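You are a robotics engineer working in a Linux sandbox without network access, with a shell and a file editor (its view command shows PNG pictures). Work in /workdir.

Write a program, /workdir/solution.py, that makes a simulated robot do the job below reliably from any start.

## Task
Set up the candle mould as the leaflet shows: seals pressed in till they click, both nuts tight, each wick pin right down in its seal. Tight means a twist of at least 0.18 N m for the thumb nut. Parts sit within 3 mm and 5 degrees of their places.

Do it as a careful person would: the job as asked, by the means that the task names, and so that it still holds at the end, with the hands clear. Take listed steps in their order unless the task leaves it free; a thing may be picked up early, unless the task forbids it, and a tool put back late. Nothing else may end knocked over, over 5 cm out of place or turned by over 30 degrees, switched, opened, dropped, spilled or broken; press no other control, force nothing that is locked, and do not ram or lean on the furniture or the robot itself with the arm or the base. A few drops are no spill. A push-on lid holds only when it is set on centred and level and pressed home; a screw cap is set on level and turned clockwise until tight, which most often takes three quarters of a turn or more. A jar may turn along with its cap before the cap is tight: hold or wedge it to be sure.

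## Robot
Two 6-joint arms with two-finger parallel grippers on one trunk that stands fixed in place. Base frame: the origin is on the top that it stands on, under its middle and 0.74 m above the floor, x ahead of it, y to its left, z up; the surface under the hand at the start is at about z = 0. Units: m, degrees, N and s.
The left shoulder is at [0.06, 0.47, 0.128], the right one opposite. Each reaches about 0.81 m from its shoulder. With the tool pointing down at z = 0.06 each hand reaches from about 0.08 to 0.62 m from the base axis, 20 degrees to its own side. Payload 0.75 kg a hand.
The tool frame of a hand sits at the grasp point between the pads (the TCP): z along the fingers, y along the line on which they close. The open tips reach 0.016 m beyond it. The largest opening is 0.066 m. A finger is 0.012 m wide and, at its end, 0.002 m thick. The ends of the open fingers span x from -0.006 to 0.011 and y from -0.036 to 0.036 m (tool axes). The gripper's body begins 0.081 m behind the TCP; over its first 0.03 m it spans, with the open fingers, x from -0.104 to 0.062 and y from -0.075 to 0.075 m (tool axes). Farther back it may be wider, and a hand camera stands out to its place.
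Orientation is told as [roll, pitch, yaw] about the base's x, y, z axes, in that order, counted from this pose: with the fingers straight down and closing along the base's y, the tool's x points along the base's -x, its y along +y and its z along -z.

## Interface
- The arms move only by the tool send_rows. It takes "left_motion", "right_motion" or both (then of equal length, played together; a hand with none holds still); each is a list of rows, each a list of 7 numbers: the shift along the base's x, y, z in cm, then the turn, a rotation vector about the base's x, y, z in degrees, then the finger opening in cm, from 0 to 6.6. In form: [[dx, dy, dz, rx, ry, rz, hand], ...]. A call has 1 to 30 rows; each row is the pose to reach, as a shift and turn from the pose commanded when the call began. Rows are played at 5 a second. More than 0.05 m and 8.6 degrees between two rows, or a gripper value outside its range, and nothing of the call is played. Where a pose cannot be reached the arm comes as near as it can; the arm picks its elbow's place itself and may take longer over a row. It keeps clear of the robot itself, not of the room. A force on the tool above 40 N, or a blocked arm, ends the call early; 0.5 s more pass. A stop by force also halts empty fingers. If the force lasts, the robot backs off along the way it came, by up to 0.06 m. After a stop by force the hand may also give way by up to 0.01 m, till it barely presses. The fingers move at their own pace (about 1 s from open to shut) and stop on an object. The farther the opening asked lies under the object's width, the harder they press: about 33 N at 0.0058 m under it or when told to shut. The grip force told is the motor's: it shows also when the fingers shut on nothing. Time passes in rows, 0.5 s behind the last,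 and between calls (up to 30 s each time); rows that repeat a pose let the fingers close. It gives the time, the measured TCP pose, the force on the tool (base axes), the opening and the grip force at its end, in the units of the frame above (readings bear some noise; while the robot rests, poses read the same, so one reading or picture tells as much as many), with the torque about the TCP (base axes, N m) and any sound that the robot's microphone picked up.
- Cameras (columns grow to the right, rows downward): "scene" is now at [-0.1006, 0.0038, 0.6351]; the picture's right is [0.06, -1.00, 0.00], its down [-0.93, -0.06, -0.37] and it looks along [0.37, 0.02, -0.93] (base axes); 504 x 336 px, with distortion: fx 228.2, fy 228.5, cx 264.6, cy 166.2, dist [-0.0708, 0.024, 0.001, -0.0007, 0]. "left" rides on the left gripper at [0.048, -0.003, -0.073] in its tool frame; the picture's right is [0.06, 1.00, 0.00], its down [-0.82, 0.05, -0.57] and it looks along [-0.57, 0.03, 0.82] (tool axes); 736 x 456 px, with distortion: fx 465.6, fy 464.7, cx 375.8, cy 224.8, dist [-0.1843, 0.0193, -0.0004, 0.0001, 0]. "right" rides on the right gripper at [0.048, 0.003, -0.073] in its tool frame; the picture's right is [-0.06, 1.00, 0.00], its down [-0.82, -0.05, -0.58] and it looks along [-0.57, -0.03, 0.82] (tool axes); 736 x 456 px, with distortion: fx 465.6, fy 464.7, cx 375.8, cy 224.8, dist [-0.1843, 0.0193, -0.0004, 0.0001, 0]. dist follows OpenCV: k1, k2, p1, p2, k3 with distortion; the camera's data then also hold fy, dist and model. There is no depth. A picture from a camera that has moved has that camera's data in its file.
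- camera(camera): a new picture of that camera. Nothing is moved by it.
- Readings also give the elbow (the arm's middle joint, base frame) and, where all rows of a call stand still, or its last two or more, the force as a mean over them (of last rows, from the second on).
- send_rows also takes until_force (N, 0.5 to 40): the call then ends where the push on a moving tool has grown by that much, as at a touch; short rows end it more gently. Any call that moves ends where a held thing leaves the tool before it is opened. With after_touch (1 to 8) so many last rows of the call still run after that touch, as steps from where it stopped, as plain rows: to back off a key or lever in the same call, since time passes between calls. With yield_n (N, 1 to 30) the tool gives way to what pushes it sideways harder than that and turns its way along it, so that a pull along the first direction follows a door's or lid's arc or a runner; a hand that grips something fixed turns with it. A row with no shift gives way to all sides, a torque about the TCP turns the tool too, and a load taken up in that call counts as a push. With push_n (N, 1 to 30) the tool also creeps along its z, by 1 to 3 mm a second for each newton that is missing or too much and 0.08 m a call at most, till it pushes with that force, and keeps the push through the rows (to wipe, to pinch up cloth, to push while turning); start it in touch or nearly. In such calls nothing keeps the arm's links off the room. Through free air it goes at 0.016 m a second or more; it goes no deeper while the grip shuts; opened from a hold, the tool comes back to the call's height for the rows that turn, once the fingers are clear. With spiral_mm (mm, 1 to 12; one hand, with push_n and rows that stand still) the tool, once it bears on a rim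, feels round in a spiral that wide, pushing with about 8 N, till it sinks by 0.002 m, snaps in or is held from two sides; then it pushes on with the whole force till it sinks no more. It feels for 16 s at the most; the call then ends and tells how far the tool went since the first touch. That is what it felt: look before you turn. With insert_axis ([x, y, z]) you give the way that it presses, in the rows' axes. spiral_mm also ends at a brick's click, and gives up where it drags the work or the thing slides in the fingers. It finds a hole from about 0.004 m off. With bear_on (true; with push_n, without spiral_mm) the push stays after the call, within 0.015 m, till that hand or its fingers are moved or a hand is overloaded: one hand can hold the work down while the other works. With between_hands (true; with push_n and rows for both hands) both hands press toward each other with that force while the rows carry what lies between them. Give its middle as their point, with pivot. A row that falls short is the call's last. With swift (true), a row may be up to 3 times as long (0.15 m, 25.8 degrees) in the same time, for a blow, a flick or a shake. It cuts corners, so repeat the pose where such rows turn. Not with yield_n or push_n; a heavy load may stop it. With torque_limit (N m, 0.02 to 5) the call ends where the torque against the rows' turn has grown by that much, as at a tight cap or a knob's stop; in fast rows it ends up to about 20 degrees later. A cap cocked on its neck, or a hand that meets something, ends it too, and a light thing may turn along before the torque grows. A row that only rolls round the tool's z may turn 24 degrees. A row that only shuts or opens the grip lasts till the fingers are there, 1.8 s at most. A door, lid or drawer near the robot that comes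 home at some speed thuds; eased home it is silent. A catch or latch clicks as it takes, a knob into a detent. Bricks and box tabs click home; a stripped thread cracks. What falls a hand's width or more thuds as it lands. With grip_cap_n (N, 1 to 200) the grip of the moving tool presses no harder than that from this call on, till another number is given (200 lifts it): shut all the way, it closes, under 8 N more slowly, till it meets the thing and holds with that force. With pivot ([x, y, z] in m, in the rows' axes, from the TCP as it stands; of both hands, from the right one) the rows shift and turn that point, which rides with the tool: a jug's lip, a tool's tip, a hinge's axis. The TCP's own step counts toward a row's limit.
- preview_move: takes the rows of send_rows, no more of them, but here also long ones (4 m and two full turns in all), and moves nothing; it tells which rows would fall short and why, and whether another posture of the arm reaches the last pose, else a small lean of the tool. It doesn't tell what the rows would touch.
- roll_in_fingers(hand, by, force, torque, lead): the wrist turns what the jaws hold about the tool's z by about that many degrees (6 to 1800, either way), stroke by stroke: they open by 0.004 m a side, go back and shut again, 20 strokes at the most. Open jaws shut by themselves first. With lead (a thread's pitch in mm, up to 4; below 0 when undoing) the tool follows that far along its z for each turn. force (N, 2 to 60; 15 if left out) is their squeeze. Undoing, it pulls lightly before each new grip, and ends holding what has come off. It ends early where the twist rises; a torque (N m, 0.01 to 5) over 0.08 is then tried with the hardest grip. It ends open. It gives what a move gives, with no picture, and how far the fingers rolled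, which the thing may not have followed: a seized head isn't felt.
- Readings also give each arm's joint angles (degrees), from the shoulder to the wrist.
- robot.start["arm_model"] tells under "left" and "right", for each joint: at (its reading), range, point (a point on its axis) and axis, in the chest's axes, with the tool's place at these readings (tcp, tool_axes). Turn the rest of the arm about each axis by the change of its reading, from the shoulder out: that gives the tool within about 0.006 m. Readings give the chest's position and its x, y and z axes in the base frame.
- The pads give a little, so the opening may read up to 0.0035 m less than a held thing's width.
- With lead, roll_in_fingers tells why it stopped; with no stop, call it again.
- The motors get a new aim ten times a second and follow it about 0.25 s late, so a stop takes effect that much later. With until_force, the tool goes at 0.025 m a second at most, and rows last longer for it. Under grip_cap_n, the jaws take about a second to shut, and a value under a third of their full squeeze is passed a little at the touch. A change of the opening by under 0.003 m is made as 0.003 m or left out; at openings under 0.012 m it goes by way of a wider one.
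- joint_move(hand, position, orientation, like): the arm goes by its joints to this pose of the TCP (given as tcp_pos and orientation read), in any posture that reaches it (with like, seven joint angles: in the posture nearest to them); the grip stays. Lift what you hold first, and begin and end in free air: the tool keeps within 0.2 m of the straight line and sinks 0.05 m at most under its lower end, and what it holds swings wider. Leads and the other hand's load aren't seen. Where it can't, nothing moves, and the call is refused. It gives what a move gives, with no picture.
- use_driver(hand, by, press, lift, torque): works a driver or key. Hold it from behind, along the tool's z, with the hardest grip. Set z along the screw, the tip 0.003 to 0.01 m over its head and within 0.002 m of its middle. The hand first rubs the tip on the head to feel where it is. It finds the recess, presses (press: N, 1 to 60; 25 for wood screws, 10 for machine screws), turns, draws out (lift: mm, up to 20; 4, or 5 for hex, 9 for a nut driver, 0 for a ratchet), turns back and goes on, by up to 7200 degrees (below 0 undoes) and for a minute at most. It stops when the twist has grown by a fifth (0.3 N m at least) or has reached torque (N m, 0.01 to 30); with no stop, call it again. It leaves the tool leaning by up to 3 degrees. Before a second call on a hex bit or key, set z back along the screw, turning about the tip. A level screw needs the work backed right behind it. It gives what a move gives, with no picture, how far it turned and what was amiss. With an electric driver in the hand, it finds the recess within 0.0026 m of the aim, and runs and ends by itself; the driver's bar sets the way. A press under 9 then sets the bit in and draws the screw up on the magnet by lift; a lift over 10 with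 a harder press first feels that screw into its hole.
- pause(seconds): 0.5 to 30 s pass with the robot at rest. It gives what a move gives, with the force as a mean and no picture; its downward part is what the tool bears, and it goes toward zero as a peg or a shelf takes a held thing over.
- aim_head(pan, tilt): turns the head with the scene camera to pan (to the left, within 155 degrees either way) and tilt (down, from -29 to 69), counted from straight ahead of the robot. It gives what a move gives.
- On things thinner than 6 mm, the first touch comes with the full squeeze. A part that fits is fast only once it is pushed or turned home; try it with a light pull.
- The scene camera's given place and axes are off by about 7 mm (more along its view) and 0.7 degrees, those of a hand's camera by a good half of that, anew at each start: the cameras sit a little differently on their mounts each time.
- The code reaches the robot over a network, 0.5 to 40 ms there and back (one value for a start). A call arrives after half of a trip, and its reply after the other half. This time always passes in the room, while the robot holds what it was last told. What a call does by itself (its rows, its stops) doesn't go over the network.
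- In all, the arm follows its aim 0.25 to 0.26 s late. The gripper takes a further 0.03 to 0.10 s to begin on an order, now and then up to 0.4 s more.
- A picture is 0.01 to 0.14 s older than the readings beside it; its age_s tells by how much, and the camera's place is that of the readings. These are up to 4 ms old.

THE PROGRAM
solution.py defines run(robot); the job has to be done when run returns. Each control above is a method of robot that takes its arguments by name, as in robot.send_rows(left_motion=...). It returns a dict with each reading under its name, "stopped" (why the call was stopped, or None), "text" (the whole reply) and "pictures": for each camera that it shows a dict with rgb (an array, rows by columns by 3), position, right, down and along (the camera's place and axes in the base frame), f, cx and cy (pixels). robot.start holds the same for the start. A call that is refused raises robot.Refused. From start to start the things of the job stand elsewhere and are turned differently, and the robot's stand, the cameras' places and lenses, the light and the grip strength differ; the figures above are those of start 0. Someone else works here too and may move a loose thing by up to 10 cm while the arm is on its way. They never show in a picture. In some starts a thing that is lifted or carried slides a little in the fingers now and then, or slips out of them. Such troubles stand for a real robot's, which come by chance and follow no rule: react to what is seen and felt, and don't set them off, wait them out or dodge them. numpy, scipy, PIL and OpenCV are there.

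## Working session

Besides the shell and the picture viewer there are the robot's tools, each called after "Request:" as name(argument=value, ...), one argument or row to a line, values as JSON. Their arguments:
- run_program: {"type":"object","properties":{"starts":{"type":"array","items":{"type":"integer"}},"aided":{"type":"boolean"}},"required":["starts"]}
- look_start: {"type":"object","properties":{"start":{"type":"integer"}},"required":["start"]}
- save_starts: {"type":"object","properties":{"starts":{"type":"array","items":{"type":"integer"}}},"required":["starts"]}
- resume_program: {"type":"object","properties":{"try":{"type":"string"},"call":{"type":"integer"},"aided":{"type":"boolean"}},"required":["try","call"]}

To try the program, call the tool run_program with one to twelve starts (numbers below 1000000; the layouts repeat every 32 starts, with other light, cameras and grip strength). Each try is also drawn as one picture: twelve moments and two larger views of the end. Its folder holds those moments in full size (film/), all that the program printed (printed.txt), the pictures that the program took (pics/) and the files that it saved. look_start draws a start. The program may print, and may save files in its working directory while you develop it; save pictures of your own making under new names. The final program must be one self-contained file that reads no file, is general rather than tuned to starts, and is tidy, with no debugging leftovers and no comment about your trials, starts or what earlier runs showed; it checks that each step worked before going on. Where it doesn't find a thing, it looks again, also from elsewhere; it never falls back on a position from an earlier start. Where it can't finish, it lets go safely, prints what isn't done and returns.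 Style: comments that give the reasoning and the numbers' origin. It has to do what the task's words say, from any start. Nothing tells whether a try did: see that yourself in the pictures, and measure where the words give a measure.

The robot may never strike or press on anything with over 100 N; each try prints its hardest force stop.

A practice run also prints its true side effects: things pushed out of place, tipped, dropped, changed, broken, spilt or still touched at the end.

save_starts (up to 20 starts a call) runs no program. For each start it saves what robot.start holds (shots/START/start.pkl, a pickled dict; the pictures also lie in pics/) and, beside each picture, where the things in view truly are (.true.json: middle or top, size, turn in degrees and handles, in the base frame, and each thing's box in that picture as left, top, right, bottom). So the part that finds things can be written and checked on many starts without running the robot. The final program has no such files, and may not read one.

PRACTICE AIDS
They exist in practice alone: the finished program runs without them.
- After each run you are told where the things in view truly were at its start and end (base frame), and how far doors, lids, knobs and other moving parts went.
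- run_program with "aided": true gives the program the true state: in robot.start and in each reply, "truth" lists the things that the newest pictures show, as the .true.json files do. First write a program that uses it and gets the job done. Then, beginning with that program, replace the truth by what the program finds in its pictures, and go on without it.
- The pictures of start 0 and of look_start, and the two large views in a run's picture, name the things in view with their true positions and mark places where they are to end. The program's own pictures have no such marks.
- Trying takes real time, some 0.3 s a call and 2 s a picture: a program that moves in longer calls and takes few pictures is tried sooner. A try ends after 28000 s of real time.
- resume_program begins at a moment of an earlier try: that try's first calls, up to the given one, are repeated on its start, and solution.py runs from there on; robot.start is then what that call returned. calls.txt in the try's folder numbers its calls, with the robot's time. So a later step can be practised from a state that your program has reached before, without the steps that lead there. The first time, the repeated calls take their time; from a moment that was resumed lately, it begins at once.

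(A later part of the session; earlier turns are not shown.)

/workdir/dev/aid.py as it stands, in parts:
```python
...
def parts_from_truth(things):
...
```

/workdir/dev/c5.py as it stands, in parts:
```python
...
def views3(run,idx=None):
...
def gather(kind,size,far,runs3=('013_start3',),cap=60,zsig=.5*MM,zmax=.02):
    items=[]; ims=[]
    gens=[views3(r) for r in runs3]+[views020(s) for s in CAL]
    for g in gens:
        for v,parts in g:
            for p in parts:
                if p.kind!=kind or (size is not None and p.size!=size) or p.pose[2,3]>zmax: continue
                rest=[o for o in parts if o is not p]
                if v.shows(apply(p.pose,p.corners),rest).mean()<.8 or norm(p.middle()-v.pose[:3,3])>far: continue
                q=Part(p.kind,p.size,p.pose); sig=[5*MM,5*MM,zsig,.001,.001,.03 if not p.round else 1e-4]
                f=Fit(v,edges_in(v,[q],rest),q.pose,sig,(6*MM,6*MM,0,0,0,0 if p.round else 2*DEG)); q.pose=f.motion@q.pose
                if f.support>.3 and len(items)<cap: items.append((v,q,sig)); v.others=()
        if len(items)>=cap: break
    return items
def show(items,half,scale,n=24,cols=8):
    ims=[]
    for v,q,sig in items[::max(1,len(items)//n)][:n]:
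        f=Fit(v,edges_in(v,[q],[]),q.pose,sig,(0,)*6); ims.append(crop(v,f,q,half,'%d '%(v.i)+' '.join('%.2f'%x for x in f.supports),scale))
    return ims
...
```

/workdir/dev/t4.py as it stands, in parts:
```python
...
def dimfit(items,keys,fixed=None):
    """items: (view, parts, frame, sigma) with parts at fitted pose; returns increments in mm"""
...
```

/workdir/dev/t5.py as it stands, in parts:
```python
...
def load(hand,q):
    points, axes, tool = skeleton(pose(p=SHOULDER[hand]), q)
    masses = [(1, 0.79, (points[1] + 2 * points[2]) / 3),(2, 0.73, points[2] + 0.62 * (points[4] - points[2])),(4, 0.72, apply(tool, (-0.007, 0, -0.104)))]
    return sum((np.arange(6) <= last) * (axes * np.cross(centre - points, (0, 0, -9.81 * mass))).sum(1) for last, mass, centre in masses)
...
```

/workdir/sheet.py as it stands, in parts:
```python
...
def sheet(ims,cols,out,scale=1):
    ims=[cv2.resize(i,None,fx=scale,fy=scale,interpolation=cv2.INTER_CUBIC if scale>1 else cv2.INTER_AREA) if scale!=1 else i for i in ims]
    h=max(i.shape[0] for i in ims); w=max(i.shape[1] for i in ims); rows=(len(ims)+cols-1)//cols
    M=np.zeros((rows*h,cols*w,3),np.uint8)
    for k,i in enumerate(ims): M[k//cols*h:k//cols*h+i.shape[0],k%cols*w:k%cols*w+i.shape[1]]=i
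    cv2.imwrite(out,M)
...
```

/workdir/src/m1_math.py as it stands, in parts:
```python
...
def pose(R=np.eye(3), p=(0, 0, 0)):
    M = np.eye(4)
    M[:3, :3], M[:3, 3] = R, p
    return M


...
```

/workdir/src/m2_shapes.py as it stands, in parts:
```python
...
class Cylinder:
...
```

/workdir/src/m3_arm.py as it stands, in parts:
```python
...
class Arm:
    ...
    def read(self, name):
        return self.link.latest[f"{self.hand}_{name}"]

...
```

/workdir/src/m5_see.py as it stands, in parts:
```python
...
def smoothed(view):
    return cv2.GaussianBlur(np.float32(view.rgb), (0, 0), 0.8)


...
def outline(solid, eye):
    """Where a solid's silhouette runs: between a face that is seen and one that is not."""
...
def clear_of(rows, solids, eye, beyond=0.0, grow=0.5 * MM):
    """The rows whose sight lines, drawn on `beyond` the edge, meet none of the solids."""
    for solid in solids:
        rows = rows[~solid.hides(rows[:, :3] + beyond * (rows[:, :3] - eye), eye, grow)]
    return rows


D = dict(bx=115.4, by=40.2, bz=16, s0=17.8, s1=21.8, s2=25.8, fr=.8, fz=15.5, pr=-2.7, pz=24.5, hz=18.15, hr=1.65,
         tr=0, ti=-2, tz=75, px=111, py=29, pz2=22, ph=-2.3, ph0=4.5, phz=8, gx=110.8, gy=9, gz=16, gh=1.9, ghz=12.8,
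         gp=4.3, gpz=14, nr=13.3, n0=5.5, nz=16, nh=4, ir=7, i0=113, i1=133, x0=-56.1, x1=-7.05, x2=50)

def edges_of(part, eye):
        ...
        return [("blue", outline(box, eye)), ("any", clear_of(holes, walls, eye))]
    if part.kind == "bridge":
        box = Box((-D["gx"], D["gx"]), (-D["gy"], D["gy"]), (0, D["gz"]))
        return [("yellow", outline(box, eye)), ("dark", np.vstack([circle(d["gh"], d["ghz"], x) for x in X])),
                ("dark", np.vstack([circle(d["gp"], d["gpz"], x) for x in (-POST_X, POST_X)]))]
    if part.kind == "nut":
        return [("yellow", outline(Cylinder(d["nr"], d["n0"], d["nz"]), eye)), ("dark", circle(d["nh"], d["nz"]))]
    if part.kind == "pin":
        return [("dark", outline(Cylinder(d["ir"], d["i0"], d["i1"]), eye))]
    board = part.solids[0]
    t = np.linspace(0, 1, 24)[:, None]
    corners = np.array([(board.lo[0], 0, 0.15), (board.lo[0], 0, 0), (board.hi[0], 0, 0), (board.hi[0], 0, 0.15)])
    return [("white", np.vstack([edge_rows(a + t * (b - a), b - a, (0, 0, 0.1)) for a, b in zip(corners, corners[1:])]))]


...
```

View /workdir/v/a.png

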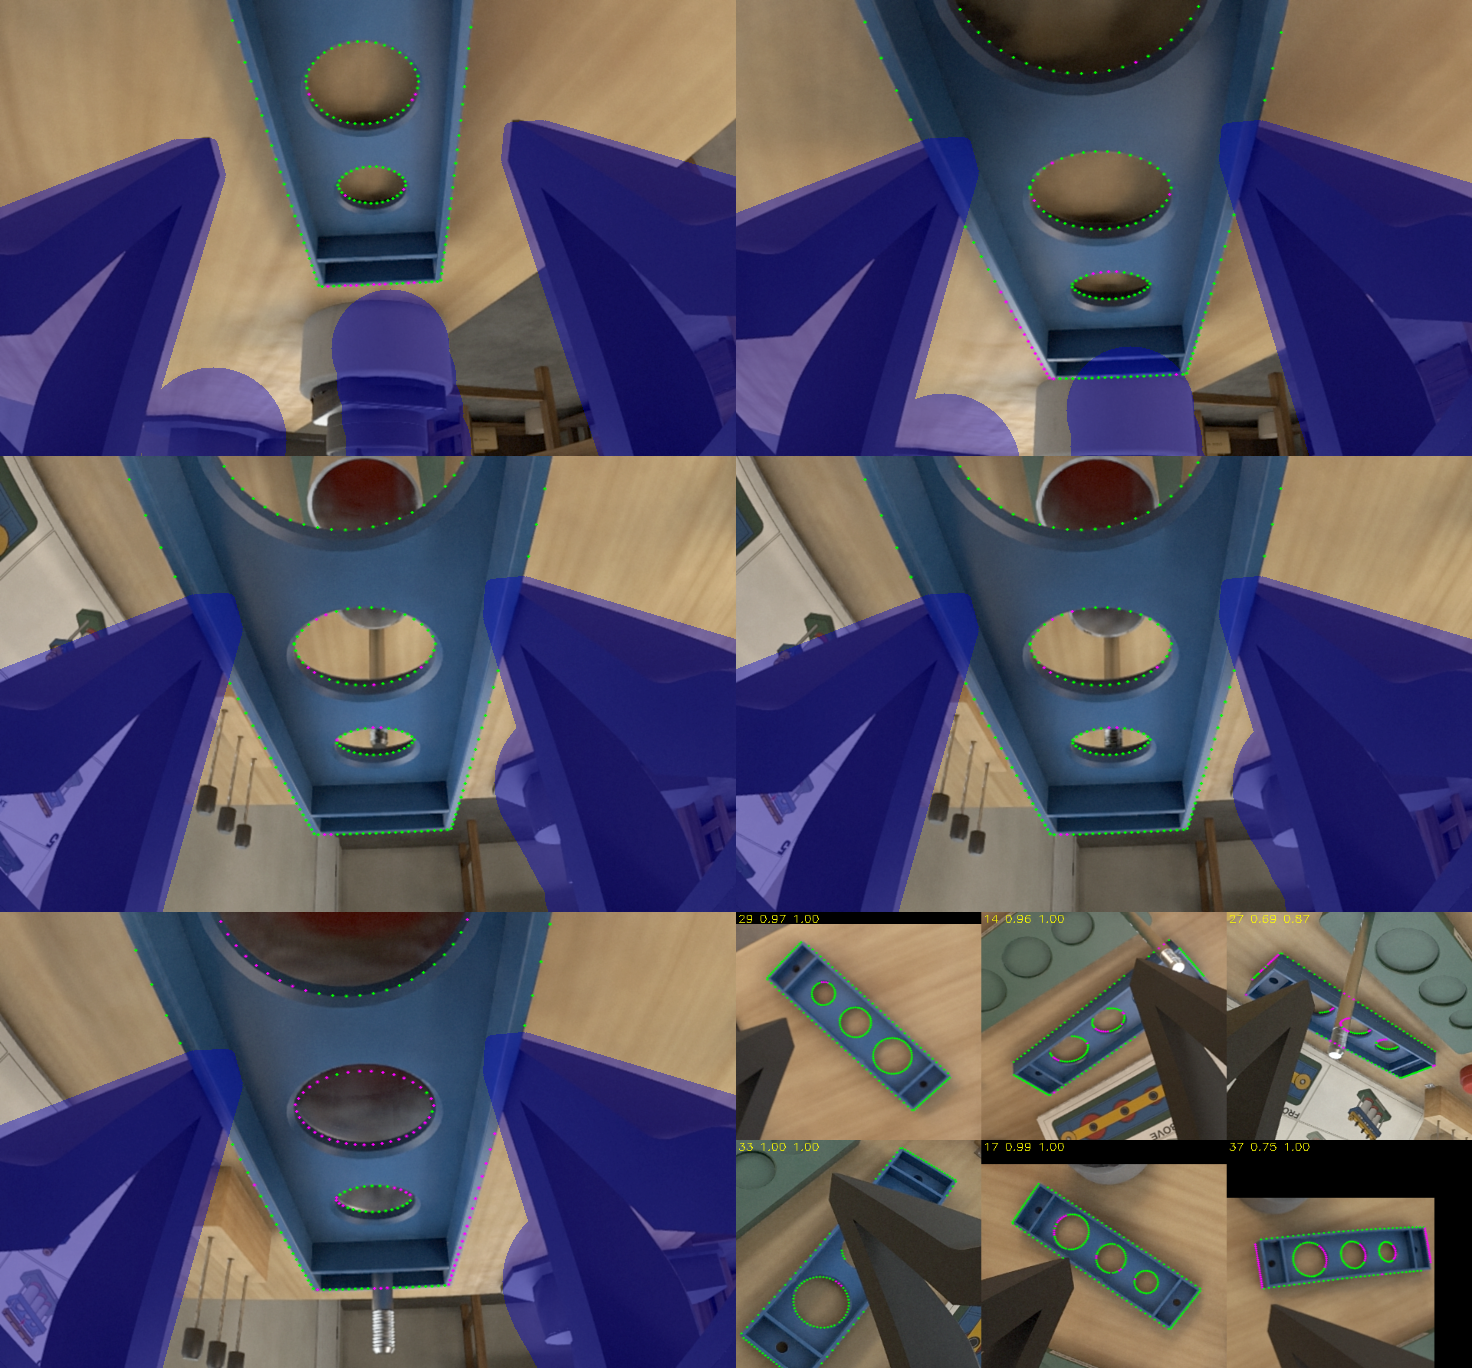

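```bash
cd /workdir/dev; sed -i 's/px=111, py=29, pz2=22, ph=-2.3, ph0=4.5, phz=8/px=111, py=28.85, pz2=21, ph=-2.33, ph0=4, phz=7.8/' ../src/m5_see.py; cat > c6.py <<'E'
from c5 import *
ims=[]
for v,parts in views3('014_start3',(117,)):
    im=np.log(smoothed(v)+5)
    for (x,y) in((200,100),(240,230),(270,290),(370,120),(500,100),(100,100)): print((x,y),im[y,x,0]-im[y,x,1],im[y,x,2]-im[y,x,1],v.cues['blue'][y,x])
for run,idx in (('018_start3',None),):
    for v,parts in views3(run,idx):
        print(v.i,v.name,[ (p.pose[:3,3]*1e3).round() for p in parts if p.kind=='pin'])
        if v.i in(5,11,16,25) :
            ims.append(cv2.resize(np.ascontiguousarray((255*(v.rgb[100:400,270:490,::-1]/255.)**.6).astype(np.uint8)),None,fx=2,fy=2,interpolation=cv2.INTER_CUBIC))
        if v.name=='right' and len(ims)<8:
            ims.append(cv2.resize(np.ascontiguousarray((255*(v.rgb[100:400,270:490,::-1]/255.)**.6).astype(np.uint8)),None,fx=2,fy=2,interpolation=cv2.INTER_CUBIC))
sheet(ims,4,'/workdir/v/a.png')
E
time python3 c6.py
```

```text
(200, 100) -0.5967305 0.432822 255
(240, 230) -0.25106812 0.2615409 254
(270, 290) -0.13214159 0.1594224 93
(370, 120) -0.2775662 0.30079222 255
(500, 100) -0.69198847 0.48801827 255
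(100, 100) 0.19159412 -0.3285656 0
5 left [array([438., 283.,   5.]), array([438., 239.,   5.]), array([438., 193.,   5.])]
9 left [array([438., 283.,   5.]), array([438., 239.,   5.]), array([438., 193.,   5.])]
11 left [array([438., 283.,   5.]), array([438., 239.,   5.]), array([437., 192.,  50.])]
16 left [array([438., 283.,   5.]), array([438., 239.,   5.]), array([306., -79., 142.])]
25 left [array([438., 283.,   5.]), array([438., 239.,   5.]), array([306., -80., 143.])]
26 right [array([438., 283.,   5.]), array([438., 239.,   5.]), array([306., -80., 143.])]
28 left [array([438., 283.,   5.]), array([438., 239.,   5.]), array([306., -81., 129.])]
31 left [array([438., 283.,   5.]), array([438., 239.,   5.]), array([306., -81.,  70.])]
34 right [array([438., 283.,   5.]), array([438., 239.,   5.]), array([306., -81.,  41.])]
36 left [array([438., 283.,   5.]), array([438., 239.,   5.]), array([307., -81.,  34.])]
38 right [array([438., 283.,   5.]), array([438., 239.,   5.]), array([307., -81.,  34.])]
real	0m1.668s
user	0m1.609s
sys	0m0.186s
```

View /workdir/v/a.png

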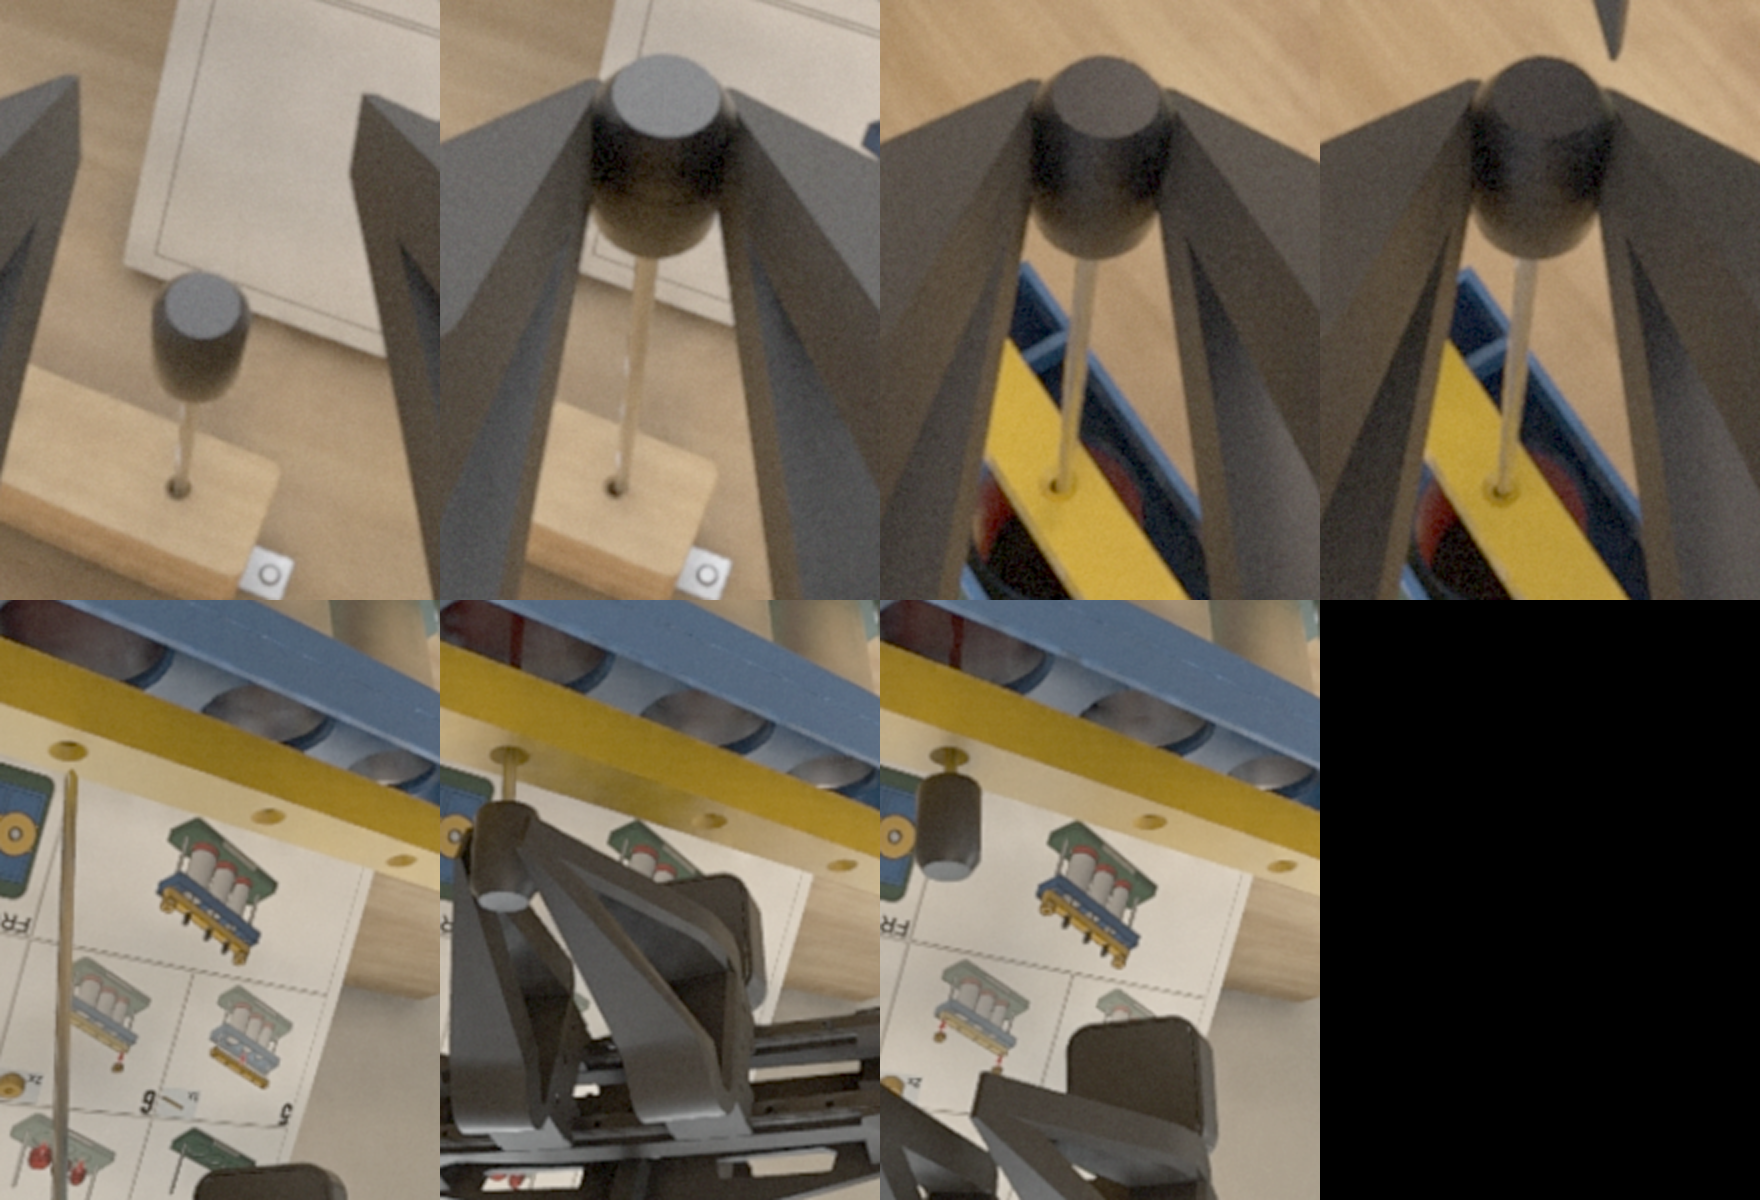

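```bash
cd /workdir/dev; python3 - <<'E'
s=open('../src/m5_see.py').read()
s=s.replace('''return [("dark", outline(Cylinder(d["ir"], d["i0"], d["i1"]), eye))]''','''barrel, top = Cylinder(d["ir"], d["i0"], d["i1"]), Cylinder(d["jr"], 0.131, d["j1"])
        return [("dark", np.vstack([clear_of(outline(barrel, eye), [top], eye, 1, 0), clear_of(outline(top, eye), [barrel], eye, 1, 0)]))]''').replace("i0=113, i1=133","i0=113, i1=128, jr=5.3, j1=133")
open('../src/m5_see.py','w').write(s)
E
cat > c6.py <<'E'
from c5 import *
items=gather('pin',None,.36,('018_start3',),zmax=.01); print(len(items))
for k in range(5): dimfit(items,'ir,i0,i1,jr,j1'.split(','))
sheet(show(items,40,3,16),8,'/workdir/v/a.png')
log=pickle.load(open('/workdir/runs/020_start1/log.pkl','rb'))
print(log[8][0],log[8][2].keys(),{k:v for k,v in log[8][2]['pictures']['left'].items() if k!='rgb'})
print(log[7][2].keys())
own=('mould tube','seal','pouring pan','wick','thumb nut','mould base')
for s in range(0,32,3):
    P=parts_from_truth(TRUTH[s]); b=[p for p in P if p.kind=='base'][0].pose[:2,3]
    print(s,b,[(t['name'],(np.array(t['centre'][:2])-b).round(2).tolist(),t['size'],t['foot_top_z'][1]) for t in TRUTH[s] if not any(o in t['name'] for o in own) and t['centre'][1]<-.3])
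E
time python3 c6.py
```

```text
0
{'ir': 7.0, 'i0': 113.0, 'i1': 128.0, 'jr': 5.3, 'j1': 133.0} sd [31.62 31.62 31.62 31.62 31.62] res nan
{'ir': 7.0, 'i0': 113.0, 'i1': 128.0, 'jr': 5.3, 'j1': 133.0} sd [31.62 31.62 31.62 31.62 31.62] res nan
{'ir': 7.0, 'i0': 113.0, 'i1': 128.0, 'jr': 5.3, 'j1': 133.0} sd [31.62 31.62 31.62 31.62 31.62] res nan
{'ir': 7.0, 'i0': 113.0, 'i1': 128.0, 'jr': 5.3, 'j1': 133.0} sd [31.62 31.62 31.62 31.62 31.62] res nan
{'ir': 7.0, 'i0': 113.0, 'i1': 128.0, 'jr': 5.3, 'j1': 133.0} sd [31.62 31.62 31.62 31.62 31.62] res nan
numpy/_core/fromnumeric.py:3860: RuntimeWarning: Mean of empty slice.
  return _methods._mean(a, axis=axis, dtype=dtype,
numpy/_core/_methods.py:144: RuntimeWarning: invalid value encountered in scalar divide
  ret = ret.dtype.type(ret / rcount)
Traceback (most recent call last):
  File "/workdir/dev/c6.py", line 4, in <module>
    sheet(show(items,40,3,16),8,'/workdir/v/a.png')
    ~~~~~^^^^^^^^^^^^^^^^^^^^^^^^^^^^^^^^^^^^^^^^^^
  File "/workdir/sheet.py", line 11, in sheet
    h=max(i.shape[0] for i in ims); w=max(i.shape[1] for i in ims); rows=(len(ims)+cols-1)//cols
ValueError: max() iterable argument is empty

real	0m9.616s
user	0m7.506s
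sys	0m2.073s
```

View /workdir/v/a.png

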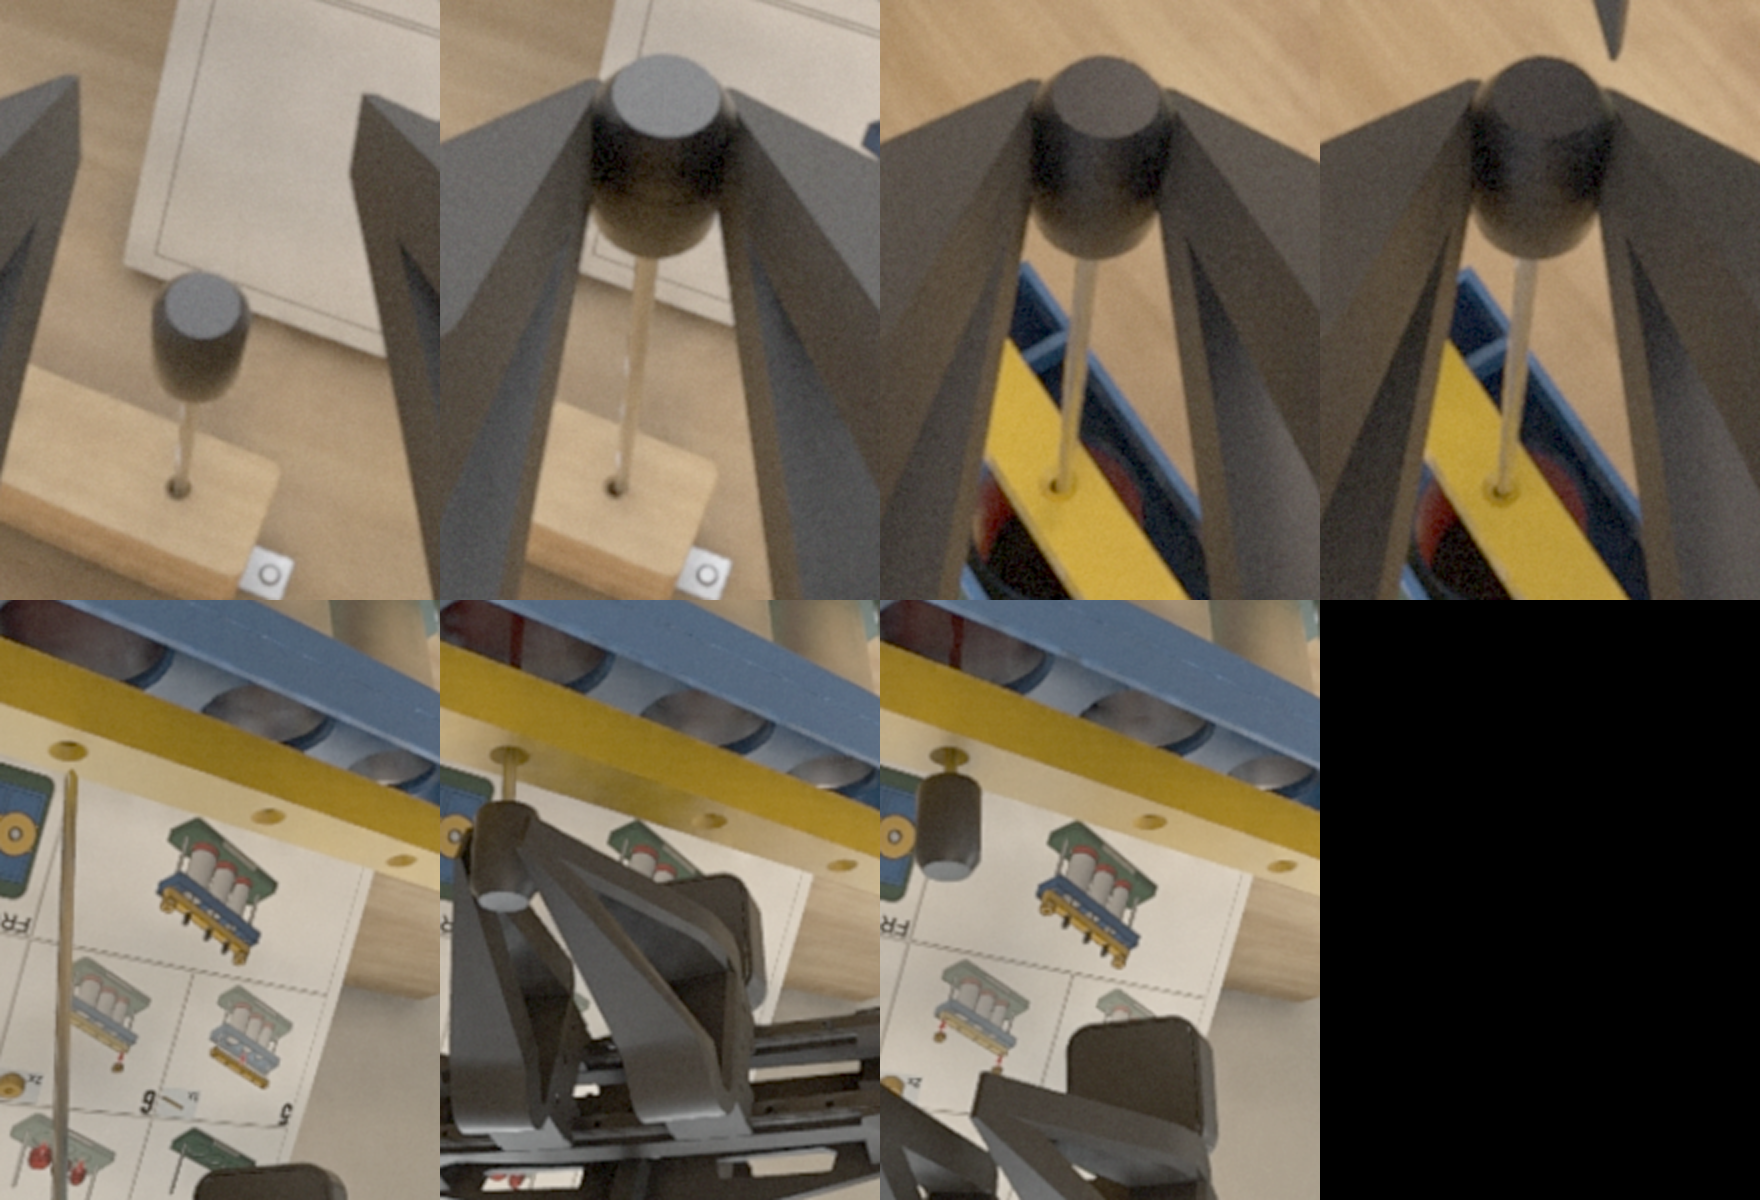

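```bash
cd /workdir/dev; sed -i 's/v.shows(apply(p.pose,p.corners),rest).mean()<.8/v.shows(apply(p.pose,p.solids[-1].corners()),rest).mean()<.8/' c5.py; time python3 c6.py
```

```text
29
{'ir': 6.77, 'i0': 113.0, 'i1': 128.94, 'jr': 5.66, 'j1': 131.65} sd [ 0.03 31.62  0.23  0.25  0.59] res 0.43
{'ir': 6.72, 'i0': 113.56, 'i1': 129.63, 'jr': 5.6, 'j1': 132.0} sd [0.04 0.74 0.68 0.13 0.62] res 0.26
{'ir': 6.71, 'i0': 113.66, 'i1': 129.79, 'jr': 5.48, 'j1': 132.18} sd [0.04 0.73 0.66 0.16 0.62] res 0.23
{'ir': 6.71, 'i0': 113.77, 'i1': 129.93, 'jr': 5.38, 'j1': 132.36} sd [0.03 0.72 0.65 0.15 0.62] res 0.22
{'ir': 6.71, 'i0': 113.68, 'i1': 129.87, 'jr': 5.22, 'j1': 132.44} sd [0.04 0.72 0.66 0.18 0.62] res 0.22
camera dict_keys(['stopped', 'text', 'taken', 'truth', 'pictures']) {'position': array([0.21, 0.44, 0.38]), 'right': array([-0.06,  1.  ,  0.  ]), 'down': array([0.86, 0.05, 0.5 ]), 'along': array([ 0.5 ,  0.03, -0.86]), 'f': 465.6, 'cx': 375.8, 'cy': 224.8, 'fy': 464.7, 'dist': array([-0.18,  0.02, -0.  ,  0.  ,  0.  ]), 'model': 'radial', 'age_s': 0.079}
dict_keys(['stopped', 'text', 'time', 'left_tcp_pos', 'left_orientation', 'left_force', 'left_torque', 'left_opening', 'left_grip_force', 'left_joint angles', 'left_elbow', 'right_tcp_pos', 'right_orientation', 'right_force', 'right_torque', 'right_opening', 'right_grip_force', 'right_joint angles', 'right_elbow', "left joints allow a turn about the tool's z of", 'chest position', 'chest axes', 'head pan, tilt', 'truth', 'pictures'])
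0 [ 0.21 -0.03] [('amber pane', [0.08, -0.53], [0.071, 0.003, 0.078], 0.083), ('amber pane', [0.08, -0.58], [0.071, 0.003, 0.078], 0.083)]
3 [ 0.3  -0.03] []
6 [ 0.3  -0.03] []
9 [0.31 0.02] [('grooved post', [-0.05, -0.53], [0.016, 0.016, 0.1], 0.105), ('grooved post', [-0.05, -0.58], [0.016, 0.016, 0.1], 0.105), ('amber pane', [0.08, -0.53], [0.071, 0.003, 0.078], 0.083)]
12 [ 0.3  -0.03] []
15 [ 0.3  -0.03] []
18 [ 0.26 -0.03] []
21 [0.3  0.07] []
24 [ 0.3  -0.03] []
27 [0.3  0.07] []
30 [ 0.3  -0.03] []
real	0m14.635s
user	0m13.758s
sys	0m1.010s
```

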